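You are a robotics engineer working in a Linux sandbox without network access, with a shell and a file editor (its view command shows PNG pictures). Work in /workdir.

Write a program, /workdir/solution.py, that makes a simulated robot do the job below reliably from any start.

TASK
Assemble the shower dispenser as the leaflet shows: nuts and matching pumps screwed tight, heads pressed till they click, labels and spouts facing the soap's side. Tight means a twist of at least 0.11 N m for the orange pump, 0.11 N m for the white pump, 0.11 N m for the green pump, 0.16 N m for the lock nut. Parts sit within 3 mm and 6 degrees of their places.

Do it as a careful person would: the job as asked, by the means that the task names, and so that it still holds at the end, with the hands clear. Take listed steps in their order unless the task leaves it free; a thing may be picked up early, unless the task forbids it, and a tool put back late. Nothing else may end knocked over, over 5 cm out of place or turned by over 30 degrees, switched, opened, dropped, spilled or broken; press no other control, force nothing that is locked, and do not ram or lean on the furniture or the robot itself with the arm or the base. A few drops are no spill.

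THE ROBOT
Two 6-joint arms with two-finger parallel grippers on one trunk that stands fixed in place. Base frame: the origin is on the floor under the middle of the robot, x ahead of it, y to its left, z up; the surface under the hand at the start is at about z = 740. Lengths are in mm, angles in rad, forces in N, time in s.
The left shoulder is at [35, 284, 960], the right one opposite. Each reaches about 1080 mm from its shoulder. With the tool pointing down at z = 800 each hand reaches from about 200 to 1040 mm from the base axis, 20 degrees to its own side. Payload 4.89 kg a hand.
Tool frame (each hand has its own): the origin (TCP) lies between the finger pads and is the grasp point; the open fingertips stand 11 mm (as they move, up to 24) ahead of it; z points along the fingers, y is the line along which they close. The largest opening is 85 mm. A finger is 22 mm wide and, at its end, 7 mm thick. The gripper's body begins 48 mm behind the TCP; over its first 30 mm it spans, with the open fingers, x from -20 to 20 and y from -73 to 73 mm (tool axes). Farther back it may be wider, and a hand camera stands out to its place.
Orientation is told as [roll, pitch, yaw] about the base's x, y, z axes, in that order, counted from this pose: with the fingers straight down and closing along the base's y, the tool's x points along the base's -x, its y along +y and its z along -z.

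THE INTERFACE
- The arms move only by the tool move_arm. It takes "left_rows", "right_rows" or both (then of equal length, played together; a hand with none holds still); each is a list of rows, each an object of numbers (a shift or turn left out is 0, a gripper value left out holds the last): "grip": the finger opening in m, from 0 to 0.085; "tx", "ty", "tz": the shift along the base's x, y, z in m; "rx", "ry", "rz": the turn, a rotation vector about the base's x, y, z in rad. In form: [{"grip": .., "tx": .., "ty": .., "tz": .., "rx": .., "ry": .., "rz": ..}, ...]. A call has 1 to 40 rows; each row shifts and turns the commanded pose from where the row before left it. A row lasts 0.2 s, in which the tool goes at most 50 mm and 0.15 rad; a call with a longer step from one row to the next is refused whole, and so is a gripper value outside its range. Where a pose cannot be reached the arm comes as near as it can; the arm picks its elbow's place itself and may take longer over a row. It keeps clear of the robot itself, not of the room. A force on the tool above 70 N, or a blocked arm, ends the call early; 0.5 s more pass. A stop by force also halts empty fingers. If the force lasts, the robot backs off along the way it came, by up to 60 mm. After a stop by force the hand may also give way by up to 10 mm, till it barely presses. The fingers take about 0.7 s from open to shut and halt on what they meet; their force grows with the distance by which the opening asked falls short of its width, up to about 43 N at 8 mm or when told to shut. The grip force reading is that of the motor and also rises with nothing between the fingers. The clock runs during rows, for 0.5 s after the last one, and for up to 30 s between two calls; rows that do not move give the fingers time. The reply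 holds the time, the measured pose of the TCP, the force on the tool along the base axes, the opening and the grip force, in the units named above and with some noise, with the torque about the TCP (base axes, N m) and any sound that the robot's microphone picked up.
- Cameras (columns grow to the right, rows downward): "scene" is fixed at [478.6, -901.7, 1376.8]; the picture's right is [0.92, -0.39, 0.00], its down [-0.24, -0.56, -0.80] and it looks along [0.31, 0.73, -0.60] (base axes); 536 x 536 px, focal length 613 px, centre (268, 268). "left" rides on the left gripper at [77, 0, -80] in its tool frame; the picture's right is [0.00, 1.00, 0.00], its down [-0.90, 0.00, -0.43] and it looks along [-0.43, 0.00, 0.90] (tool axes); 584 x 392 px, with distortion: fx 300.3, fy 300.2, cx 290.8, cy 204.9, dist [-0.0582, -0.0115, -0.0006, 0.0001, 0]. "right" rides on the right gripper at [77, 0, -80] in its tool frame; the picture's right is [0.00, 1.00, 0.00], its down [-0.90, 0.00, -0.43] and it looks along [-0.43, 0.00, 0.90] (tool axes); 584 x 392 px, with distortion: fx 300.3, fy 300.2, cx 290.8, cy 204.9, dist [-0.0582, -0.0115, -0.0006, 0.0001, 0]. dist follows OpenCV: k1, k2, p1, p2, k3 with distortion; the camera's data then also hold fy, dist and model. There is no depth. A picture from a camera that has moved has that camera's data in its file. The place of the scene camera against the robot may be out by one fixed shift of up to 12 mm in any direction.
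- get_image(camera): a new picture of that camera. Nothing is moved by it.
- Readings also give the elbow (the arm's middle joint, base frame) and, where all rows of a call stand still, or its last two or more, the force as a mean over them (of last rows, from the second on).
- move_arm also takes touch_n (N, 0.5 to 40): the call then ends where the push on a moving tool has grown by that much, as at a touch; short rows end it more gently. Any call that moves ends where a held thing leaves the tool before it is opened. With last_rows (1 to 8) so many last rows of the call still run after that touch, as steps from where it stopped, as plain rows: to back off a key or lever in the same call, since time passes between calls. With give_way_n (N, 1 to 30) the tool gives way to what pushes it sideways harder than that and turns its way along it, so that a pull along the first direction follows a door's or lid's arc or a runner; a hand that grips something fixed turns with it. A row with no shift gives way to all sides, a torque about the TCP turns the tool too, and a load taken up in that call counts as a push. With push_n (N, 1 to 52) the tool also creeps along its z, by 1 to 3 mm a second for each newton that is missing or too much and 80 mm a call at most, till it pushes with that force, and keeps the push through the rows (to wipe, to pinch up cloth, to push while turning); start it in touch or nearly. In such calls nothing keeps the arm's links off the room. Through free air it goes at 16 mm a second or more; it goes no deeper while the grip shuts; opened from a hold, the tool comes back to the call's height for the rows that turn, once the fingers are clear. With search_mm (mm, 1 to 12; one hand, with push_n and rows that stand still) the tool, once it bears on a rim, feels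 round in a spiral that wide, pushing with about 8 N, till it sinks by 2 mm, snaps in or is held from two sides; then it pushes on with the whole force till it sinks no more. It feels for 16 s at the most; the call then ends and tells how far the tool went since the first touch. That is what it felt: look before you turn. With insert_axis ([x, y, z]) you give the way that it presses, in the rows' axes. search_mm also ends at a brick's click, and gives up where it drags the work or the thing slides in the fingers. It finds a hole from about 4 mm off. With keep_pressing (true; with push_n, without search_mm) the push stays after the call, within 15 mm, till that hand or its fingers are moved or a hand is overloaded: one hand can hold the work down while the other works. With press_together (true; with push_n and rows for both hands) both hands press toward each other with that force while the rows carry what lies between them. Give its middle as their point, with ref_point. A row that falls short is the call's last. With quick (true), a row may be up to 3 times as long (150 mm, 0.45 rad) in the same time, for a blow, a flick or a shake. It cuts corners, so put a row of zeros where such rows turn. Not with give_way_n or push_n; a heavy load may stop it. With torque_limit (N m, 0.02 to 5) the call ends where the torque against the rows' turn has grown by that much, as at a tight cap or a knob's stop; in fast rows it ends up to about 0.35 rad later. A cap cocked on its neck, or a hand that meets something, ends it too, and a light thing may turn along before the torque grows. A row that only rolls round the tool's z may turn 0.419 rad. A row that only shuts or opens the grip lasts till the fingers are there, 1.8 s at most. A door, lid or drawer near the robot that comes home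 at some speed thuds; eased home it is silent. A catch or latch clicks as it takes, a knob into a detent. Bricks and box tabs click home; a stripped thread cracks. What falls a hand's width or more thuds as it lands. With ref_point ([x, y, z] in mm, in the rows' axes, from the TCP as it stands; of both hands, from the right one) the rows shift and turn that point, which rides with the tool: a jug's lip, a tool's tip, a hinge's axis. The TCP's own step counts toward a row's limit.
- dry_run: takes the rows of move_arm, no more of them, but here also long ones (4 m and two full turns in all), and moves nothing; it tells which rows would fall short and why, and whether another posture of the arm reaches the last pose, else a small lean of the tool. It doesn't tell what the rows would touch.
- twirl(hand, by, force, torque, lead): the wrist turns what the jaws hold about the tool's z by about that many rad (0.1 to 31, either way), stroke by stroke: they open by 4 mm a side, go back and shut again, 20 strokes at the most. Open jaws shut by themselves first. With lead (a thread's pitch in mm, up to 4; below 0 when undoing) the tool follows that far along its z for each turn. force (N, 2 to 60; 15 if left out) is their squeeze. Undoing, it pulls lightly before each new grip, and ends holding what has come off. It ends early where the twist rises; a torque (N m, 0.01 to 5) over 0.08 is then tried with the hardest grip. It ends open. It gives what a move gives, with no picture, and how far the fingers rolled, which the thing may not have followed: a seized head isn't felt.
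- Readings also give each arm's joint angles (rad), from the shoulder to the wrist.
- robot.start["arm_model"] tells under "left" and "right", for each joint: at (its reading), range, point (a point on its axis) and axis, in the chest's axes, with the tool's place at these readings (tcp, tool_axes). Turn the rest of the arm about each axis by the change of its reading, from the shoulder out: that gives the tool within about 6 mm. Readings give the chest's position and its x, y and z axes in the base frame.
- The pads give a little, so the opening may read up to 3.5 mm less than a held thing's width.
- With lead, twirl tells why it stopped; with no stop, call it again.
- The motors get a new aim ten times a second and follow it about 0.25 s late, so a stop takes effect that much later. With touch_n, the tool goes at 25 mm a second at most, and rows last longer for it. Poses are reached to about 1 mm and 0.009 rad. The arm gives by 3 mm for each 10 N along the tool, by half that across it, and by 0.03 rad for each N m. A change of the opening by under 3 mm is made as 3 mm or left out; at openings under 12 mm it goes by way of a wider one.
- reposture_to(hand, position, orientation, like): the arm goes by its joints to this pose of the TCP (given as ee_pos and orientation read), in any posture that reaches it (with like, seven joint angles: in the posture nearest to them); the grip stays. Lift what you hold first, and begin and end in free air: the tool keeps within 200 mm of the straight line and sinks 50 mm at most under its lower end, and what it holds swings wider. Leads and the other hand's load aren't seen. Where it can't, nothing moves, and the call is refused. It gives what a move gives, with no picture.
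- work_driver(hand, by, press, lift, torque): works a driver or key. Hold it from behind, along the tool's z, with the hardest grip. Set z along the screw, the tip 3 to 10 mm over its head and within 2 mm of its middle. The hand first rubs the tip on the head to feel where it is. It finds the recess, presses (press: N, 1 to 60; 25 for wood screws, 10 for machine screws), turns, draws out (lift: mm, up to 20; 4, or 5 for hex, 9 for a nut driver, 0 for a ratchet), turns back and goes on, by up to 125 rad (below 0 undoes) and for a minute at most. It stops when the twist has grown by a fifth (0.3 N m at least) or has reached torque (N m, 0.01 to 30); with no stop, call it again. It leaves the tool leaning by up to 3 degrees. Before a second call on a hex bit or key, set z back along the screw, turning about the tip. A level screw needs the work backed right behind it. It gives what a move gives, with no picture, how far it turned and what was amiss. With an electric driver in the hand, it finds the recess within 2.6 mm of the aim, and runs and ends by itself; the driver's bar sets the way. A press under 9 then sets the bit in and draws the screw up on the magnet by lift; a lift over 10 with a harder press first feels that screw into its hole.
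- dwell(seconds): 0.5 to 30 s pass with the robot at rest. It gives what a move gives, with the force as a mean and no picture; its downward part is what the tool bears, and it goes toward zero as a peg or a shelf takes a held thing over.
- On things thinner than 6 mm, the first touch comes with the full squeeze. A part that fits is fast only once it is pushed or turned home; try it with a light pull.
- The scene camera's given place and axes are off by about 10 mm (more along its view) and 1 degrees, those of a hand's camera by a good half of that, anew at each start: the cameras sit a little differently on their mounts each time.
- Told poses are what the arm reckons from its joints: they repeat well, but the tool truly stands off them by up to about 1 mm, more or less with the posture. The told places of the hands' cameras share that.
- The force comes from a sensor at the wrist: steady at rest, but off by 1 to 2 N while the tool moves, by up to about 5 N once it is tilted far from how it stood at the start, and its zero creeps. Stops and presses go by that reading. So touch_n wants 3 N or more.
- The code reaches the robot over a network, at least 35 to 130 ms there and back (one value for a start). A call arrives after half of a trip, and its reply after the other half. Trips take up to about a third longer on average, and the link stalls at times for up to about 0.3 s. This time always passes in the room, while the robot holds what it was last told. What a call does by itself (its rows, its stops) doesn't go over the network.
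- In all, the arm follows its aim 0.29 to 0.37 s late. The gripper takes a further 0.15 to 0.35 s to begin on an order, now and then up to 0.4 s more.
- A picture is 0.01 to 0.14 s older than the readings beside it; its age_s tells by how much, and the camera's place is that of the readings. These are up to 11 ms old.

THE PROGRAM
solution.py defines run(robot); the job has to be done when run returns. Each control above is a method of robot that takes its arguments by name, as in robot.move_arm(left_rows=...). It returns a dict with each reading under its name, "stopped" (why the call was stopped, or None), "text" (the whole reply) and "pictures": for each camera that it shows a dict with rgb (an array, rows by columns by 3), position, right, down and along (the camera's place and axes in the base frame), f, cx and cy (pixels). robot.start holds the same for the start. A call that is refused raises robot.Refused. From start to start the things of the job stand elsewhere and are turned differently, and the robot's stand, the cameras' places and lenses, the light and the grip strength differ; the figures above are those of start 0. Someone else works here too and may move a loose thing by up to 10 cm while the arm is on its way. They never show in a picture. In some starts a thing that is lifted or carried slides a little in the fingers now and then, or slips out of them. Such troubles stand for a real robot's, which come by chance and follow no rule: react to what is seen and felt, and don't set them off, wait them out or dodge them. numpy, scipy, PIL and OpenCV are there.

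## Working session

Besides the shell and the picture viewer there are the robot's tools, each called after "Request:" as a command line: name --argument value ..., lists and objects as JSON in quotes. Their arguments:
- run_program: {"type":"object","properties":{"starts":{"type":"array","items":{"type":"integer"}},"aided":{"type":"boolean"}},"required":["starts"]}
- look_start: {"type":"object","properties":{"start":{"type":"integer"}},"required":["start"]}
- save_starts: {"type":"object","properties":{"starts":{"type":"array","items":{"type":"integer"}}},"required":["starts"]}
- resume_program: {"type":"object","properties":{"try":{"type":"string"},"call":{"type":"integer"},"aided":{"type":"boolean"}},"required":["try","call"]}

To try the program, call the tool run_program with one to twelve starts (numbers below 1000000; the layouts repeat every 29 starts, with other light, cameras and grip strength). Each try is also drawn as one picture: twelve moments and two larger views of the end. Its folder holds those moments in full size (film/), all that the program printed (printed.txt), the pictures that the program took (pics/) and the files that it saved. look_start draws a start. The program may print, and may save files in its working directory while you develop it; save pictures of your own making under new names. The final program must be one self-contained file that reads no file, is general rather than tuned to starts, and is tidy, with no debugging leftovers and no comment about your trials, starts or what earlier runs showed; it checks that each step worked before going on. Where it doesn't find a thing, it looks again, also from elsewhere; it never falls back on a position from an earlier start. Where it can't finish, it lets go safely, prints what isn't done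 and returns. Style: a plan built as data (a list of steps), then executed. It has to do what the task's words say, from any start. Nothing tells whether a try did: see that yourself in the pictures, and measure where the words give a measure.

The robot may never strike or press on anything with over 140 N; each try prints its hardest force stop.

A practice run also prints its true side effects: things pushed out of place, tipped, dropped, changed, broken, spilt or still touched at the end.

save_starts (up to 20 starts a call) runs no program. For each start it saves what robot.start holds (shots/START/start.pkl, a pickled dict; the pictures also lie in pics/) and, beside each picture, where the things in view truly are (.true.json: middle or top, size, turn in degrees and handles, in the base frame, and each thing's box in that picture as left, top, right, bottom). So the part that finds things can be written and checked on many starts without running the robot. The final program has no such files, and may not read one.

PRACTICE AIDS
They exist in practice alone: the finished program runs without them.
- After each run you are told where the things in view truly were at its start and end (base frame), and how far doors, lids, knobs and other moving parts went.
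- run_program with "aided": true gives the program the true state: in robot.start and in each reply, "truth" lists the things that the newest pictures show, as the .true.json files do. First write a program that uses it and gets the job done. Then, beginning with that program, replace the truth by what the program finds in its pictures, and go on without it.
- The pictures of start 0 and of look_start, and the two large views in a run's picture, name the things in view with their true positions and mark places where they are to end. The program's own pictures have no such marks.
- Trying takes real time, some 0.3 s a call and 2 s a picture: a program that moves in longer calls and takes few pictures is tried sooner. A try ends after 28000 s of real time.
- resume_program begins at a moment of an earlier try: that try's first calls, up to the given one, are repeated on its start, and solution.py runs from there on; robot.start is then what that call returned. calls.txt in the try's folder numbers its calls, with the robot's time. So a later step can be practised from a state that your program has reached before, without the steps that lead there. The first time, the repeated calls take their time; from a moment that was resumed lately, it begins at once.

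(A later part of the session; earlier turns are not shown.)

```bash
cd /workdir; cat src/e_view.py src/f_calib.py
```

```text
# ---------------------------------------------------------------- pictures

EDGE_WEIGHT = 0.3  # neighbouring edge points err alike, so each counts for less than one


def fingertip(opening):
    """How far the fingertips stand ahead of the TCP at this opening."""
    return np.sqrt(57.5 ** 2 - (opening / 2 - 5.5) ** 2) - 33.0


def finger_hulls(opening):
    """Convex pieces of both fingers in the tool frame."""
    inner, tip = opening / 2, fingertip(opening)
    pieces = [[(11, inner, tip), (11, inner + 7, tip), (11, inner, tip - 38), (11, inner + 7, tip - 38)],
              [(8, inner + 7, tip - 3), (8, inner + 14, tip - 14), (8, inner + 7, tip - 40), (8, inner + 18, tip - 40)],
              [(20, inner + 2, tip - 40), (20, inner + 18, tip - 35), (20, 76, -46), (20, 76, -80), (20, 10, -80)]]
    return [np.array([(sx * x, sy * y, z) for x, y, z in piece for sx in (1, -1)])
            for piece in pieces for sy in (1, -1)]


class View:
    """A picture from a hand camera. `mount` corrects the camera's told place on the hand."""

    def __init__(self, picture, tool, opening, mount):
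        self.rgb = picture["rgb"]
        self.smooth = cv2.GaussianBlur(self.rgb.astype(np.float32), (0, 0), 0.7)
        self.size = np.array(self.rgb.shape[1::-1])
        self.focal = np.array([picture["f"], picture.get("fy", picture["f"])])
        self.centre = np.array([picture["cx"], picture["cy"]]) - 0.5
        self.lens = np.array(picture.get("dist", np.zeros(5)), float)
        self.told = shift(*picture["position"])
        axes = np.stack([picture[axis] for axis in ("right", "down", "along")], 1)
        self.told[:3, :3] = Rotation.from_matrix(axes).as_matrix()
        self.tool, self.opening = tool, opening
        self.wood = None  # the table's colour in this camera
        self.remount(mount)

    def remount(self, mount):
        self.pose = self.told @ mount
        self.eye = self.pose[:3, 3]
        fingers = np.zeros(self.rgb.shape[:2], np.uint8)
        for hull in finger_hulls(self.opening):
            dense = (hull[:, None] + (hull[None] - hull[:, None]) * np.linspace(0, 1, 9)[:, None, None, None])
            pixels = self.project(carry(self.tool, dense.reshape(-1, 3)))
            cv2.fillConvexPoly(fingers, cv2.convexHull(pixels.round().astype(np.int32)), 1)
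        self.free = cv2.dilate(fingers, np.ones((7, 7), np.uint8)) == 0
        self.free[[0, 1, -2, -1]] = self.free[:, [0, 1, -2, -1]] = False

    def cover(self, solids, pose):
        """The pixels that these solids take up, with a margin."""
        covered = np.zeros(self.free.shape, np.uint8)
        for solid in solids:
            cv2.fillConvexPoly(covered, cv2.convexHull(self.project(carry(pose, solid.points)).round().astype(np.int32)), 1)
        return cv2.dilate(covered, np.ones((5, 5), np.uint8)) > 0

    def project(self, points, pose=None):
        pose = self.pose if pose is None else pose
        local = (points - pose[:3, 3]) @ pose[:3, :3]
        flat = local[..., :2] / np.maximum(local[..., 2:], 1.0)
        x, y = np.moveaxis(flat / np.maximum(np.linalg.norm(flat, axis=-1, keepdims=True) / 1.6, 1), -1, 0)
        k1, k2, p1, p2, k3 = self.lens
        square = x * x + y * y
        gain = 1 + square * (k1 + square * (k2 + square * k3))
        bent = np.stack([x * gain + 2 * p1 * x * y + p2 * (square + 2 * x * x),
                         y * gain + 2 * p2 * x * y + p1 * (square + 2 * y * y)], -1)
        return bent * self.focal + self.centre

    def rays(self, pixels):
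        """Directions through these pixels in the camera's frame."""
        bent = ((np.asarray(pixels, float) - self.centre) / self.focal).reshape(-1, 1, 2)
        flat = cv2.undistortPoints(bent, np.eye(3), self.lens).reshape(-1, 2)
        return np.c_[flat, np.ones(len(flat))]

    def index(self, pixels):
        """Rows and columns of these pixels; those outside fall on the border, which is never free."""
        whole = np.clip(pixels.round().astype(int), 0, self.size - 1)
        return whole[..., 1], whole[..., 0]

    def contrast(self, pixels, normals, offsets, image=None):
        """How sharply the colour changes along each normal, at these offsets from each pixel."""
        image = self.smooth if image is None else image
        along = pixels[:, None] + normals[:, None] * offsets[None, :, None]
        tangents = normals[:, None, ::-1] * (1, -1)
        change = 0
        for side, sign in itertools.product((-1, 0, 1), (-1, 1)):
            at = (along + side * tangents + sign * 0.7 * normals[:, None]).astype(np.float32)
            change = change + sign * cv2.remap(image, at, None, cv2.INTER_CUBIC, borderMode=cv2.BORDER_REPLICATE)
        return np.linalg.norm(change, axis=-1) / 4.2


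def trace(view, shape, pose, spacing=3.0):
    """Points along the edges that the shape would show, and the edges' directions there."""
    curves = [carry(pose, curve) for curve in shape.curves]
    for solid in shape.solids:
        if solid.traced:
            points = carry(pose, solid.points)
            local = (points - view.eye) @ view.pose[:3, :3]
            flat = local[:, :2] / np.maximum(local[:, 2:], 1.0)
            order = cv2.convexHull(flat.astype(np.float32), returnPoints=False).ravel()
            curves.append(points[np.r_[order, order[0]]])
    points, directions = [], []
    for curve in curves:
        steps = np.diff(curve, axis=0)
        rays = unit(curve - view.eye)
        run = np.r_[0, np.cumsum(np.linalg.norm(np.diff(rays, axis=0), axis=1) * view.focal[0] + 1e-9)]
        stations = np.arange(spacing / 2, run[-1], spacing)
        piece = np.searchsorted(run, stations) - 1
        points.append(curve[piece] + steps[piece] * ((stations - run[piece]) / np.diff(run)[piece])[:, None])
        directions.append(unit(steps[piece]))
    return np.vstack(points), np.vstack(directions)


def unhidden(eye, points, bodies):
    """Which points none of these (shape, pose) pairs hides from the eye."""
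    seen = np.ones(len(points), bool)
    for shape, pose in bodies:
        back = inverse(pose)
        local_eye, local = carry(back, eye), carry(back, points)
        for solid in shape.solids:
            seen[seen] = ~solid.hides(local_eye, local[seen])
    return seen


def in_sight(view, points, bodies):
    """Which points are in the picture and hidden neither by the fingers nor by these bodies."""
    seen = view.free[view.index(view.project(points))]
    seen[seen] = unhidden(view.eye, points[seen], bodies)
    return seen


def normals_of(view, points, directions):
    tangents = unit(view.project(points + 0.2 * directions) - view.project(points - 0.2 * directions))
    return tangents[:, ::-1] * (1, -1)


def edges_apart(view, shape, pose, other):
    """How far apart, across the line of sight, the shape's edges show at these two poses."""
    points, directions = trace(view, shape, pose)
    across = ((carry(other @ inverse(pose), points) - points) * unit(np.cross(points - view.eye, directions))).sum(1)
    seen = in_sight(view, points, [(shape, pose)])
    return float(np.sqrt(across[seen] @ across[seen] / max(seen.sum(), 1)))


def peaks_of(contrast, offsets):
    """Places and weights of the local maxima in each row; the weight is 0 elsewhere."""
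    before, here, after = contrast[:, :-2], contrast[:, 1:-1], contrast[:, 2:]
    peak = (here >= before) & (here > after) & (here > 3.0)
    bend = np.minimum(before - 2 * here + after, -1e-6)
    places = offsets[1:-1] + np.clip((before - after) / (2 * bend), -0.5, 0.5) * (offsets[1] - offsets[0])
    return places, peak * here / (here + 12.0)


def best_step(slope, places, weights, offsets, so_far, search):
    """The change of pose that brings most edge points onto peaks, and the share of points that it brings there.

    `slope` tells by how many pixels each point moves for each part of the change.
    """
    rows, starts = np.arange(len(slope)), np.zeros((1, slope.shape[1]))

    def pulls(step, width):
        return weights * np.exp(-0.5 * ((places - (slope @ step)[:, None]) / width) ** 2)

    def refined(step):
        for width in (1.3, 1.0, 1.0, 0.8, 0.7, 0.7):
            pull = pulls(step, width)
            best = pull.argmax(1)
            weighted = slope * pull[rows, best][:, None] * EDGE_WEIGHT
            step = np.linalg.solve(weighted.T @ slope + np.eye(len(step)), weighted.T @ places[rows, best] - so_far)
        return step

    if search:
        profile = ndimage.gaussian_filter1d(ndimage.maximum_filter1d(weights, 3), 1.5, mode="constant")
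        tries = np.vstack([starts, np.random.default_rng(0).normal(size=(1500, slope.shape[1]))])
        some = rows[::len(rows) // 800 + 1]
        columns = ((tries @ slope[some].T - offsets[1]) * 2).round().astype(int).clip(0, profile.shape[1] - 1)
        starts = np.vstack([starts, tries[np.argsort(-profile[some, columns].sum(1))[:8]]])
    step = max(map(refined, starts),
               key=lambda step: EDGE_WEIGHT * pulls(step, 0.7).max(1).sum() - ((so_far + step) ** 2).sum() / 2)
    return step, float((pulls(step, 1.0) > 0.6 * weights.clip(0.3)).any(1).mean())


def fit_edges(shape, pose, views, spread, others=(), frame=None):
    """Lays the shape's edges on those in the pictures.

    `spread` tells how far the pose may be off: three shifts and three turns about the axes of `frame`
    (the base's at the shape's origin if left out). Returns the pose and the share of edges that were found.
    """
    spread = np.array(spread, float)
    loose = np.flatnonzero(spread)
    frame = shift(*pose[:3, 3]) if frame is None else frame
    total = np.zeros(len(loose))
    start, share = pose, 0.0

    def moved(amounts):
        full = np.zeros(6)
        full[loose] = amounts * spread[loose]
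        return frame @ shift(*full[:3]) @ turn(*full[3:]) @ inverse(frame)

    for reach, search in ((16, True), (4, False), (3, False)):
        offsets = np.arange(-reach, reach + 0.1, 0.5)
        slopes, contrasts = [], []
        for view in views:
            points, directions = trace(view, shape, pose)
            seen = in_sight(view, points, [(shape, pose), *others])
            if seen.sum() < 6:
                continue
            points, directions = points[seen], directions[seen]
            pixels, normals = view.project(points), normals_of(view, points, directions)
            slopes.append(np.stack([((view.project(carry(moved(0.01 * e), points)) - pixels) * normals).sum(1) * 100
                                    for e in np.eye(len(loose))], 1))
            contrasts.append(view.contrast(pixels, normals, offsets))
        if not slopes:
            return pose, 0.0
        step, share = best_step(np.vstack(slopes), *peaks_of(np.vstack(contrasts), offsets), offsets, total, search)
        total += step
        pose = moved(total) @ start
    return pose, share


# ---------------------------------------------------------------- where a hand camera really sits

# Edges of an open finger that show against the room: both ends, y counted from the pad.
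FINGER_EDGES = (((10, 1.5, 8.7), (10, 5.5, 8.7)), ((5, 0, 11), (-5, 0, 11)), ((-11, 0, 4), (-11, 0, -22)))


def matched_rays(views):
    """Features seen in two views: the views' numbers and the rays in each."""
    sift, matcher = cv2.SIFT_create(2000, contrastThreshold=0.015), cv2.BFMatcher()
    found = []
    for view in views:
        mask = cv2.erode(view.free.astype(np.uint8), np.ones((25, 25), np.uint8))
        spots, descriptors = sift.detectAndCompute(cv2.cvtColor(view.rgb, cv2.COLOR_RGB2GRAY), mask)
        small = np.array([spot.size < 12 for spot in spots])
        found.append((view.rays(np.array([spot.pt for spot in spots])[small] - 0.25), descriptors[small]))
    pairs = []
    for i, j in itertools.combinations(range(len(views)), 2):
        back = [match.trainIdx for match in matcher.match(found[j][1], found[i][1])]
        for best, second in matcher.knnMatch(found[i][1], found[j][1], k=2):
            ray_a, ray_b = found[i][0][best.queryIdx], found[j][0][best.trainIdx]
            rides_along = np.linalg.norm(ray_a - ray_b) < 0.03
            if best.distance < 0.75 * second.distance and back[best.trainIdx] == best.queryIdx and not rides_along:
                pairs.append((i, j, ray_a, ray_b))
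    return [np.array(column) for column in zip(*pairs)]


def finger_marks(views, camera):
    """Points on the fingers' edges, the pixels at which they show, and the edges' outward normals."""
    view, half = views[0], np.mean([v.opening for v in views]) / 2
    backlit = np.sort([v.smooth for v in views], 0)[-3:].mean(0)
    edges = [carry(view.tool, (np.linspace(*ends, 9) + (0, half, 0)) * (1, side, 1))
             for ends in FINGER_EDGES for side in (1, -1)]
    points = np.vstack(edges)
    normals = normals_of(view, points, np.repeat([unit(edge[-1] - edge[0]) for edge in edges], 9, 0))
    pads = [carry(view.tool, (0, side * (half + 2), -5)) for _ in FINGER_EDGES for side in (1, -1)]
    normals *= np.sign(((view.project(points) - view.project(np.repeat(pads, 9, 0))) * normals).sum(1))[:, None]
    shifts = np.array(list(itertools.product(range(-16, 17), range(-16, 17), range(-30, 31, 2)))) @ camera[:3, :3].T
    pixels = view.project(points - shifts[:, None], camera)
    light = np.log(backlit.mean(2) + 10)
    step = light[view.index(pixels + 3 * normals)] - light[view.index(pixels - 3 * normals)]
    pixels = pixels[np.tanh(step).sum(1).argmax()]
    offsets = np.arange(-6, 6.1, 0.5)
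    places, weights = peaks_of(view.contrast(pixels, normals, offsets, backlit), offsets)
    seen = np.median(places[np.arange(len(points)), weights.argmax(1)].reshape(-1, 9), 1)
    return points, pixels + normals * np.repeat(seen, 9)[:, None], normals


def calibrate(views):
    """The mount's error, from features shared by these views and from where the open fingers show."""
    first, second, rays_a, rays_b = matched_rays(views)
    told = np.array([view.told for view in views])
    camera = views[0].tool @ np.mean([inverse(view.tool) @ view.told for view in views], 0)
    points, pixels, normals = finger_marks(views, camera)

    def mount(x):
        return shift(*x[:3]) @ turn(*x[3:] / 1000)

    def errors(x):
        """In pixels: how far matched rays miss each other, and how far the fingers are off."""
        poses = told @ mount(x)
        a, b = poses[first], poses[second]
        ray_a, ray_b = (np.einsum("nij,nj->ni", p[:, :3, :3], rays) for p, rays in ((a, rays_a), (b, rays_b)))
        base = b[:, :3, 3] - a[:, :3, 3]
        plane_a, plane_b = np.cross(base, ray_b), np.cross(base, ray_a)
        slope = sum((np.einsum("nij,ni->nj", p[:, :3, :2], plane) ** 2).sum(1)
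                    for p, plane in ((a, plane_a), (b, plane_b)))
        return (views[0].focal[0] * (ray_a * plane_a).sum(1) / np.sqrt(slope + 1e-9),
                ((views[0].project(points, camera @ mount(x)) - pixels) * normals).sum(1))

    def weighted(x, weights):
        miss, off = errors(x)
        return np.r_[weights * miss, 1.5 * off, x / 10]

    x = least_squares(weighted, np.zeros(6), args=(0.0,), method="lm").x
    for scale in (6, 4, 2, 1, 0.6, 0.4, 0.4):
        x = least_squares(weighted, x, args=(1 / (1 + (errors(x)[0] / scale) ** 2),), method="lm").x
    return mount(x)
```

```bash
cd /workdir; cat src/g_world.py src/g_z_find.py
```

```text
# ---------------------------------------------------------------- the things of the job

@dataclass(eq=False)
class Grasp:
    pose: np.ndarray  # of the tool in the thing's frame
    width: float
    cost: float
    seats: bool  # it is firm and exact enough for seating the thing

    @property
    def wide(self):
        return min(self.width + 14, OPEN)

    @property
    def loose(self):
        return min(self.width + 8, OPEN)


def grasps(height, width, yaws, depths, tilts=range(-45, 46, 15), sides=(0,), frame=shift(), cost=0.0):
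    """Ways to close on a thing at this height, the fingertips reaching past it by one of the depths.

    Those that cost 1 or more only serve to shift the thing on the table.
    """
    return [Grasp(frame @ shift(z=height) @ turn(z=np.radians(yaw)) @ shift(x=side) @ turn(y=np.radians(tilt)) @ DOWN
                  @ shift(z=depth - fingertip(width)), width, cost + 0.05 * rank + 0.01 * abs(side), cost < 1)
            for yaw in yaws for tilt in tilts for side in sides for rank, depth in enumerate(depths)]


def low_grasps(low, width, yaws, depth, tilts, **more):
    """Grasps in which the fingertips' lowest corners stand at this height, whatever the tilt."""
    return [grasp for tilt, angle in zip(tilts, np.radians(tilts))
            for grasp in grasps(low + 11 * abs(np.sin(angle)) + depth * np.cos(angle), width, yaws, (depth,), (tilt,), **more)]


def overturned(shape):
    """The pose in which the shape lies on its top."""
    return shift(z=shape.high[2]) @ turn(y=np.pi)


@dataclass(eq=False)
class Kind:
    name: str
    shape: Shape
    grasps: list = ()
    rests: tuple = (shift(),)  # how it lies on the table, and how else after a fall
    turns: int = 1  # how many turns about z leave it alike
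    labelled: bool = False  # only a label tells its four sides apart
    clear: float = 0.7  # the share of its edges that shows in most light
    swivel: float = 0.005  # how far it may turn about the tool's axis between the fingers
    shimmer: float = 1.0  # how far its edges may seem to move while it is held fast
    entry: float = 0.0  # from how far above its seat it is lowered
    drop: float = 0.0  # how far above its seat it may be let go
    lean: float = 1.4  # how far the tool may lean when it sets it there
    perch: float = 0.0  # how far above its seat it stands till it is screwed or pressed home
    rock: float = 0.01  # how far it may tip on its seat
    mate: Shape = None  # what it goes onto, in the seat's frame

    def fit(self, pose, views, reach, others):
        """The pose up to about `reach` from this one that fits the views best, and how well. What stands, stays level."""
        shape = self.shape
        if any(abs(pose[2] - (shift(z=TABLE) @ rest)[2]).max() < 1e-4 and rest[2, 2] == 1 for rest in self.rests):
            return fit_edges(shape, pose, views, (reach, reach, 0, 0, 0, reach / shape.radii[2]), others)
        turns = reach / shape.radii * (1, 1, self.turns < 6)
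        return fit_edges(shape, pose, views, (*[0.9 * reach] * 3, *turns), others, pose @ shift(*shape.middle))

    def righted(self, pose):
        """A like pose that suits the grasps: top up unless the thing can lie on its top, and a round thing not rolled."""
        if pose[2, 2] < -0.5 < self.rests[-1][2, 2]:
            pose = pose @ self.shape.flip
        if self.turns < 6:
            return pose
        x, y, z = pose[:3, 2]
        return shift(*pose[:3, 3]) @ turn(z=np.arctan2(y, x)) @ turn(y=np.arctan2(np.hypot(x, y), z))


COLOURS = ("orange", "white", "green")
LYING = turn(y=np.pi / 2)
QUARTERS, AROUND = range(0, 360, 90), range(0, 360, 30)
FINE_TILTS, STEEP_TILTS = range(-40, 41, 8), range(-60, 61, 15)
ACROSS = [side * tilt for tilt in range(45, 136, 15) for side in (1, -1)]
PUMP_GRASPS = (grasps(0, 2 * COLLAR, (0, 180), (10, 7), range(-150, 151, 15))
               + grasps(0, 2 * COLLAR, (-15, 15, 165, 195), (6,), ACROSS, cost=1)
               + grasps(11, 17.8, (90, 270), (3,), range(-16, 17, 8), frame=inverse(LYING), cost=3)
               + grasps(-23, 10, (0, 180), (7,), ACROSS, cost=1.5))
BOTTLE_GRASPS = (grasps(90, 47.4, QUARTERS, (14, 9))
                 + [grasp for height in (25, 50, 75) for grasp in grasps(height, 47.4, QUARTERS, (5, -12), ACROSS, cost=1)]
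                 + [grasp for height in (25, 50, 75)
                    for grasp in grasps(height, 51, [q + side for q in QUARTERS for side in (25, -25)], (-5,), ACROSS, cost=4)]
                 + grasps(113, 22, range(0, 360, 45), (7,), range(-120, 121, 15), cost=3))
BAR_GRASPS = (grasps(2.5, 39.6, (0, 180), (4, 1), range(-30, 31, 10))
              + grasps(2.5, 39.6, (0, 180), (4, 1), (-10, 0, 10), (-125, -100, -70, -35, 35, 70, 100, 125), cost=1))
NUT_GRASPS = (grasps(7, 23.5, range(0, 360, 20), (4.5, 3, 1.5), range(-30, 31, 15))
              + grasps(10, 23.5, (0, 180), (0,), (-45, 45), cost=1) + grasps(7, 23.5, (0, 180), (5,), ACROSS, cost=2)
              + low_grasps(2.5, 23.5, AROUND, 7, (-45, 45), cost=1)
              + low_grasps(2.5, 23.5, AROUND, 7, STEEP_TILTS, frame=overturned(NUT), cost=1))
HEAD_GRASPS = (grasps(15, 23.8, [side * yaw for yaw in range(62, 119, 14) for side in (1, -1)], (8,))
               + low_grasps(12.5, 23.8, (90, 270), 4, (-30, 0, 30), cost=1)
               + low_grasps(11.8, 16.5, AROUND, 7, STEEP_TILTS, frame=overturned(HEAD), cost=1)
               + grasps(-2, 16.5, range(0, 360, 15), (5,), (-90, 90), cost=1))
SOAP_GRASPS = (low_grasps(7.5, 60.8, (90, 270), 0, FINE_TILTS, sides=(0, -6, 6))
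               + low_grasps(12.3, 60.8, (90, 270), 0, FINE_TILTS, sides=(0, -6, 6), cost=0.9)  # above the dish's rim
               + grasps(15, 39.2, (0, 180), (7,), (-15, 0, 15), cost=0.2) + grasps(15, 39.2, (0, 180), (2,), cost=0.95)
               + grasps(15, 60.8, (90, 270), (4,), cost=1) + grasps(15, 39.2, (0, 180), (4,), cost=1))
KINDS = {kind.name: kind for kind in (
    Kind("rack", RACK),
    Kind("holder", HOLDER, turns=2, clear=0.58),
    Kind("bar rest", BAR_REST, turns=2),
    *(Kind(colour + " bottle", bottle_shape(colour), BOTTLE_GRASPS, (shift(), shift(z=23.6) @ LYING),
           labelled=True, entry=75) for colour in COLOURS),
    Kind("bar", BAR, BAR_GRASPS, (shift(z=11.5), shift()), turns=2, entry=42, drop=2.5),
    Kind("nut", NUT, NUT_GRASPS, (shift(), shift(z=11.7) @ LYING, overturned(NUT)),
         turns=6, clear=0.8, entry=25, lean=0.02, perch=6, mate=STUD),
    *(Kind(colour + " pump", pump_shape(colour), PUMP_GRASPS, (shift(z=COLLAR) @ LYING,),
           turns=24, entry=72, perch=15.5, mate=NECK) for colour in COLOURS),
    Kind("head", HEAD, HEAD_GRASPS, (shift(), overturned(HEAD)),
         swivel=0.08, entry=20, lean=0.02, perch=5.9, rock=0.06, mate=STEM),
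    Kind("dish", DISH, grasps(13, 74.2, (90, 270), (4.5, 3), FINE_TILTS, (0, -8, 8)) + grasps(11, 53.6, (0, 180), (5,)),
         turns=2, clear=0.62, shimmer=3.0, entry=25, drop=1.5),
    Kind("soap", SOAP, SOAP_GRASPS, turns=2, entry=24, drop=6))}
INVENTORY = ("rack", "bar", "orange bottle", "green bottle", "white bottle", "dish", "soap", "holder",
             "head", "head", "head", "orange pump", "green pump", "nut", "nut", "white pump")
TALLEST, STANDS = 190.0, 275.0  # the heights of the finished dispenser and of the stands behind it
COUNTER = np.array([-390.0, -60.0, 205.0])  # the corner of a counter, from the stands, the side table and the table top


@dataclass(eq=False)
class Thing:
    kind: Kind
    pose: np.ndarray = None  # None while it is in a hand or lost
    seat: np.ndarray = None  # its pose in the rack's frame, once it is mounted
    last: np.ndarray = None  # its pose when it was lost

    @property
    def middle(self):
        return carry(self.pose, self.kind.shape.middle)

    @property
    def top(self):
        return np.r_[self.middle[:2], carry(self.pose, self.kind.shape.points)[:, 2].max()]


@dataclass(eq=False)
class World:
    """What is known to lie on the table."""
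    things: list
    table: list = ()  # points (x, y) that are known to be on the table
    wall: tuple = ((0.0,), (2000.0,))  # for some y, the x at which the stands at the back begin
    side: float = -np.inf  # the y at which the side table begins

    @property
    def rack(self):
        return self.named("rack")[0]

    def wall_at(self, y):
        return np.interp(y, *self.wall)

    def named(self, name):
        return [thing for thing in self.things if thing.kind.name == name]

    def placed(self, *skip):
        return [thing for thing in self.things if thing.pose is not None and thing not in skip]

    def loose(self):
        """The parts that lie on the table."""
        return [thing for thing in self.placed() if thing.kind.grasps and thing.seat is None]

    def bodies(self, *skip):
        return [(thing.kind.shape, thing.pose) for thing in self.placed(*skip)]

    def changed(self, without=(), more=()):
        """A world like this one in which to try something out."""
        return replace(self, things=[thing for thing in self.things if thing not in without] + list(more))

    def place(self, thing, pose):
        """Notes where the thing is. What is mounted goes with the rack."""
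        thing.pose = pose
        for part in self.things if thing is self.rack else ():
            if part.seat is not None:
                part.pose = None if pose is None else pose @ part.seat

    def lose(self, thing):
        thing.last, thing.seat = thing.pose, None
        self.place(thing, None)

    def mount(self, thing, seat):
        thing.pose, thing.seat = self.rack.pose @ seat, seat

    def at(self, name, seat):
        """The thing of this name that is mounted at this seat or stands over it, or None."""
        return next((thing for thing in self.named(name)
                     if thing.seat is not None and abs(thing.seat - seat)[:2, 3].max() < 10), None)

    def gaps(self, spheres, *skip):
        """For each set of spheres, the least distance from the things, the stands and the counter."""
        height = spheres[..., 2] - spheres[..., 3] - TABLE
        recess = np.clip(0.15 * (spheres[..., 2] - TABLE), 0, 35)
        gaps = np.maximum(self.wall_at(spheres[..., 1]) + recess - spheres[..., 0] - spheres[..., 3], height - STANDS + 18)
        corner = COUNTER + (min(self.wall[1]), self.side, TABLE)
        gaps = np.minimum(gaps, (spheres[..., :3] - corner).max(-1) - spheres[..., 3])
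        low = height < TALLEST + FAR
        near = spheres[low]
        gaps[low] = np.min([gaps[low]] + [shape.gaps(pose, near) for shape, pose in self.bodies(*skip)], 0)
        return gaps.min(-1).clip(max=FAR)


def heights(spheres):
    """For each set of spheres, the least distance from the table."""
    return (spheres[..., 2] - spheres[..., 3]).min(-1) - TABLE


# ---------------------------------------------------------------- finding things

CELL = 2.5
WORK_AREA = ((540, 1220), (-800, 560))
HUES = {"orange", "green", "pink", "teal"}  # colours that nothing in the background has
FALL = 220.0  # how far to the side a falling thing gets


def ramp(values, low, high):
    return np.clip((values - low) / (high - low), 0, 1)


def plane(area, height=0.0, cell=CELL):
    x, y = np.meshgrid(*(np.arange(low, high + cell / 2, cell) for low, high in area), indexing="ij")
    return np.stack([x, y, np.full_like(x, TABLE + height)], -1)


def table_colour(views):
    """The table's colour as it would show if no channel were overexposed."""
    points = plane(((700, 950), (-500, 300)), cell=5)
    pixels = 1 + np.vstack([view.smooth[at][view.free[at]] for view in views for at in [view.index(view.project(points))]])
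    wooden = pixels[pixels[:, 0] > 1.25 * pixels[:, 2]]
    sound = wooden[wooden[:, 0] <= max(250, np.percentile(wooden[:, 0], 10))]
    return np.median(sound / sound[:, 1:2], 0) * np.median(wooden[:, 1])


def tints(pixels, wood):
    """How well these pixels match each named colour, judged against the colour of the table."""
    light = np.log((pixels + 8) / (wood + 8))
    red, blue = light[..., 0] - light[..., 1] + 0.19, light[..., 2] - light[..., 1] - 0.27
    level, pale = light.mean(-1), ramp(blue, -0.19, -0.1)
    tinted = pale * ramp(-pixels.min(-1), -245, -232)
    pink, teal = tinted * ramp(red + 0.7 * blue, 0.04, 0.1), tinted * ramp(-red, 0.05, 0.13)
    grey = pale * (1 - pink) * (1 - teal)
    return {"orange": ramp(red, 0.29, 0.41), "green": (1 - pale) * ramp(-red, 0.05, 0.17), "pink": pink, "teal": teal,
            "steel": grey, "white": grey * ramp(level, -0.5, -0.15), "black": pale * ramp(-level, 0.2, 0.55)}


def creases(view):
    """Where the brightness changes sharply."""
    light = np.log(view.smooth.mean(2) + 20)
    return ramp(np.hypot(*np.gradient(light)), 0.01, 0.06)


def nearest(views, shape, pose, bodies):
    """The few views that show a thing at this pose largest."""
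    middle, points = carry(pose, shape.middle), carry(pose, shape.points[::len(shape.points) // 23 + 1])
    views = [view for view in views if in_sight(view, points, bodies).mean() > 0.45]
    return sorted(views, key=lambda view: np.linalg.norm(view.eye - middle))[:4]


class Finder:
    """Finds things on the table in a set of views. What is known already is masked out."""

    def __init__(self, views, world):
        self.views, self.world = views, world
        self.seats = []  # the name and pose of each part that is still to be seated
        self.maps = [{name: (255 * values).astype(np.uint8)
                      for name, values in {**tints(view.smooth, view.wood), "creased": creases(view)}.items()}
                     for view in views]
        self.unexplained = [view.free.copy() for view in views]
        for thing in world.placed():
            self.mask(thing)

    def mask(self, thing):
        for view, unexplained in zip(self.views, self.unexplained):
            unexplained &= ~view.cover([solid for solid in thing.kind.shape.solids if not solid.blends], thing.pose)

    def votes(self, height, colours):
        """For each cell of a level plane, the share of the views in which it has each of these colours."""
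        points = plane(WORK_AREA, height).astype(np.float32)
        total, count = np.zeros((len(colours), *points.shape[:2]), np.float32), 0.02
        for view, maps, unexplained in zip(self.views, self.maps, self.unexplained):
            at = view.index(view.project(points, view.pose.astype(np.float32)))
            weight = unexplained[at] * (300 / np.linalg.norm(points - view.eye, axis=-1)) ** 3
            total += [weight * np.max([maps[name][at] for name in colour.split()], 0) / 255 for colour in colours]
            count = count + weight
        return dict(zip(colours, (total / count).astype(np.float32)))

    def guesses(self, kind, rest, number):
        """The poses at which the colours best match a thing that lies so, and how well."""
        solids = [solid for solid in kind.shape.solids if solid.colour]
        parts = set()
        for solid in solids:
            heights = carry(rest, solid.points)[:, 2]
            levels = (heights.min() + 5, heights.max() - 4) if np.ptp(heights) > 40 else (heights.mean(),)
            parts |= {(3 * round(level / 3), solid.colour) for level in levels}
        votes = {height: self.votes(height, [c for h, c in parts if h == height]) for height in dict(parts)}
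        radius = CELL * (np.linalg.norm(carry(rest, kind.shape.points)[:, :2], axis=1).max() // CELL + 5)
        span = 2 * np.pi / (1 if abs(rest[2, 2]) < 0.9 else 4 if kind.labelled else kind.turns)
        yaws = np.linspace(0, span, int(span * radius / 8) + 1, endpoint=False)
        scores = 1
        for height, colour in parts:
            layers = []
            for yaw in yaws:
                local = carry(inverse(shift(z=TABLE) @ turn(z=yaw) @ rest), plane([(-radius, radius)] * 2, height))
                gaps = np.array([solid.gap(local) for solid in solids])
                gap = gaps[[solid.colour == colour for solid in solids]].min(0)
                inside, around = gap < 1, (gaps.min(0) > 3) & (gap < 11)
                kernel = inside / max(inside.sum(), 1) - around / max(around.sum(), 1)
                layers.append(cv2.filter2D(votes[height][colour], -1, kernel.astype(np.float32)))
            scores = scores * (np.array(layers).clip(0) + 0.01) ** (1 / len(parts))
        points = plane(WORK_AREA)
        scores *= (points[..., 0] < self.world.wall_at(points[..., 1]) - 18) & (points[..., 1] > self.world.side)
        found = []
        for _ in range(number):
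            turned, *cell = np.unravel_index(scores.argmax(), scores.shape)
            place = points[tuple(cell)]
            found.append((scores.max(), shift(*place) @ turn(z=yaws[turned]) @ rest))
            alike = abs((yaws - yaws[turned] + span / 2) % span - span / 2) < 0.4 + 4 / radius
            scores[alike[:, None, None] & (np.linalg.norm(points - place, axis=-1) < 15)] = 0
        return found

    def evidence(self, colours, points):
        """For each point and view, from -100 to 100: how much the pixel there speaks for a thing of these colours."""
        top = plane(WORK_AREA, cell=4)
        top = top[(top[..., 0] < self.world.wall_at(top[..., 1]) - 10) & (top[..., 1] > self.world.side)]
        layers = []
        for view, maps, unexplained in zip(self.views, self.maps, self.unexplained):
            bare = np.zeros(view.free.shape, np.uint8)
            bare[view.index(view.project(top))] = 1
            bare = unexplained & (cv2.morphologyEx(bare, cv2.MORPH_CLOSE, np.ones((9, 9), np.uint8)) > 0)
            alike, telling = (np.max([maps[colour] for colour in some], 0) / 255 for some in (colours, colours & HUES or colours))
            worth = np.where(bare, 2 * alike - 1, view.free * (telling - 0.3) * (1 if colours & HUES else 0.1))
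            worth = (100 * cv2.GaussianBlur(worth, (0, 0), 1.5)).astype(np.int8)
            layers.append(worth[view.index(view.project(points, view.pose.astype(np.float32)))])
        return np.stack(layers, -1)

    def tumbles(self, shape, near):
        """Poses of any kind round this point in which a thing best covers the pixels of its colours."""
        random, cell = np.random.default_rng(0), 3.0
        area = [(middle - FALL, middle + FALL) for middle in near[:2]]
        points = np.stack([plane(area, height, cell) for height in np.arange(-3, 160, cell)], 2).astype(np.float32)
        evidence = self.evidence(shape.colours, points)
        behind = points[..., 0] > self.world.wall_at(points[..., 1]) - 10  # the stands are pale, and not solid
        evidence[behind] -= 15
        evidence[self.world.gaps(np.pad(points[..., None, :], [(0, 0)] * 4 + [(0, 1)])) < np.where(behind, -50, -3)] = -100
        evidence[:, :, 0] = -100
        skin, normals = shape.skin(200, random)
        eyes = np.array([view.eye for view in self.views])

        def cover(places, turns):
            turns = turns.transpose(0, 2, 1)
            cells = ((skin @ turns + places[:, None] - points[0, 0, 0]) / cell).round().astype(int)
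            facing = abs(normals @ turns @ unit(eyes - places[:, None]).transpose(0, 2, 1))
            return (evidence[tuple(cells.clip(0, np.array(behind.shape) - 1).T)].swapaxes(0, 1) * facing).mean((1, 2)) / 50

        odds = evidence.mean(-1).clip(0.01).ravel() ** 3
        places = points.reshape(-1, 3)[random.choice(len(odds), 2000, p=odds / odds.sum())]
        turns = Rotation.random(len(places), random).as_matrix()
        scores = cover(places, turns)
        places, turns, scores = (values[np.argsort(-scores)[:200]] for values in (places, turns, scores))
        for size in np.geomspace(30, 1, 250):
            steps = size * random.normal(size=(len(places), 6)) * (random.random((len(places), 6)) < 0.4)
            tried = (places + np.einsum("nij,nj->ni", turns, steps[:, :3]),
                     turns @ Rotation.from_rotvec(steps[:, 3:] / shape.radii).as_matrix())
            new = cover(*tried)
            better = new > scores
            places[better], turns[better], scores[better] = tried[0][better], tried[1][better], new[better]
        found = []
        for number in np.argsort(-scores):
            pose = shift(*places[number]) @ turn(*Rotation.from_matrix(turns[number]).as_rotvec()) @ shift(*-shape.middle)
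            if all(shape.gaps(other, carry_spheres(pose, shape.spheres)[0]).max() > 8 for other in found):
                found.append(pose)
        return found[:14]

    def fit(self, kind, pose, reach):
        """The best pose near this one, and the share of edges that were found: none if it lies in something else."""
        bodies = self.world.bodies()
        pose, share = kind.fit(pose, nearest(self.views, kind.shape, pose, bodies), reach, bodies)
        points = carry_spheres(pose, kind.shape.spheres)[0]
        buried = sum(shape.gaps(other, points) < -1 for shape, other in bodies) > 0
        seated = any(name == kind.name and distance(pose, seat) < 20 for name, seat in self.seats)
        return pose, share * (seated or np.mean(buried) < 0.15 and heights(points) > -3.5)

    def match(self, kind, rests):
        """The best pose for a thing of this kind that rests on the table, and the share of its edges that were found."""
        guesses = sorted((guess for rest in rests for guess in self.guesses(kind, rest, 6)), key=lambda g: -g[0])
        best, result = 0.0, (None, 0.0)
        for score, pose in guesses:
            if score > max(0.1, 0.6 * guesses[0][0]) and result[1] < 0.88:
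                pose, share = self.fit(kind, pose, 5.0)
                note("  guess", kind.name, pose[:3, 3].round(), round(score, 2), round(share, 2))
                if share + score / 2 > best:
                    best, result = share + score / 2, (pose, share)
        return result

    def rematch(self, thing):
        """The same for a thing that was lost: it may be where it was, in a seat, or have fallen any way."""
        kind = thing.kind
        fits = [self.match(kind, kind.rests), self.fit(kind, thing.last, 2.0)]
        if kind.grasps and max(share for _, share in fits) < 0.88:
            def refined(guess):
                return self.fit(kind, self.fit(kind, kind.righted(guess), 5.0)[0], 2.0)

            tumbles = self.tumbles(kind.shape, thing.last[:3, 3])
            guesses = [*(seat for name, seat in self.seats if name == kind.name), *tumbles,
                       *(levelled(pose, kind.shape.middle) for pose in tumbles)]
            best = sorted(map(refined, guesses), key=lambda fit: -fit[1])[:3]
            pose, share = max(best + [refined(pose @ kind.shape.flip) for pose, _ in best], key=lambda fit: fit[1])
            note("  tumble", kind.name, pose[:3, 3].round(), pose[:3, 2].round(2), round(share, 2), [round(s, 2) for _, s in fits])
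            if share > kind.clear:
                fits.append((kind.righted(pose), share - 0.05))
        pose, share = max(fits, key=lambda fit: fit[1])
        if kind.grasps and kind.turns == 1 and 0 < share < 0.88:  # a spout that lies over something is easily missed
            fits += [self.fit(kind, pose @ turn(z=np.radians(yaw)), 2.0) for yaw in AROUND]
        return max(fits, key=lambda fit: fit[1])

    def find(self, things):
        """Gives these things the poses at which they show, the clearest first."""
        for doubt in (0.0, 0.15):
            for thing in [thing for thing in things if thing.pose is None]:
                kind = thing.kind
                if thing.last is None:
                    pose, share = self.match(kind, kind.rests if doubt else kind.rests[:1])
                else:
                    pose, share = self.rematch(thing)
                if share > kind.clear or share > kind.clear - doubt and (thing.last is None or distance(pose, thing.last) < FALL):
                    for other in things if share > kind.clear else ():  # a part of this thing was taken for another
                        if other.pose is not None and kind.shape.gaps(pose, np.r_[other.middle, 0][None]) < -2:
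                            other.pose = None
                    self.world.place(thing, pose)
                    self.mask(thing)

    def bounds(self):
        """Where the pale stands at the back begin, for each y, and where the pale side table begins."""
        grey = (self.votes(0, ["steel"])["steel"] > 0.4).astype(np.uint8)
        grey = cv2.morphologyEx(grey, cv2.MORPH_CLOSE, np.ones((3, 3), np.uint8))
        wide, deep = (cv2.morphologyEx(grey, cv2.MORPH_OPEN, np.ones(size, np.uint8)) > 0 for size in ((9, 61), (91, 9)))
        x, y, _ = np.moveaxis(plane(WORK_AREA), -1, 0)
        rack = self.world.rack.pose[:3, 3]
        side = y[deep & (x < rack[0]) & (y < rack[1] - 200)].max(initial=-np.inf)
        front = np.where(wide & (x > rack[0] + 90) & (y > side + 20), x, np.inf).min(0)
        stands = np.isfinite(front)
        front = np.interp(y[0], y[0, stands], front[stands]) if stands.any() else x[-1]
        return (y[0], ndimage.minimum_filter1d(front, 33)), side


def label_evidence(thing, views, bodies):
    """For each side of a bottle, how much darker its middle is than its upper rim; nan where no view shows it."""
    spots = np.array([(x, -24.3, z) for z in (92, 70, 60, 50, 40, 30) for x in (-13, -10, 10, 13)])
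    evidence = np.full(4, np.nan)
    for side in range(4):
        pose = thing.pose @ turn(z=side * np.pi / 2)
        points, differences = carry(pose, spots), []
        for view in views:
            seen = in_sight(view, points, bodies)
            if unit(view.eye - points[0]) @ -pose[:3, 1] > 0.25 and seen[:4].sum() > 1 and seen[4:].sum() > 7:
                light = np.log(view.smooth[view.index(view.project(points))].max(1) + 15)
                differences.append(np.median(light[:4][seen[:4]]) - np.median(light[4:][seen[4:]]))
        if differences:
            evidence[side] = np.median(differences)
    return evidence
```

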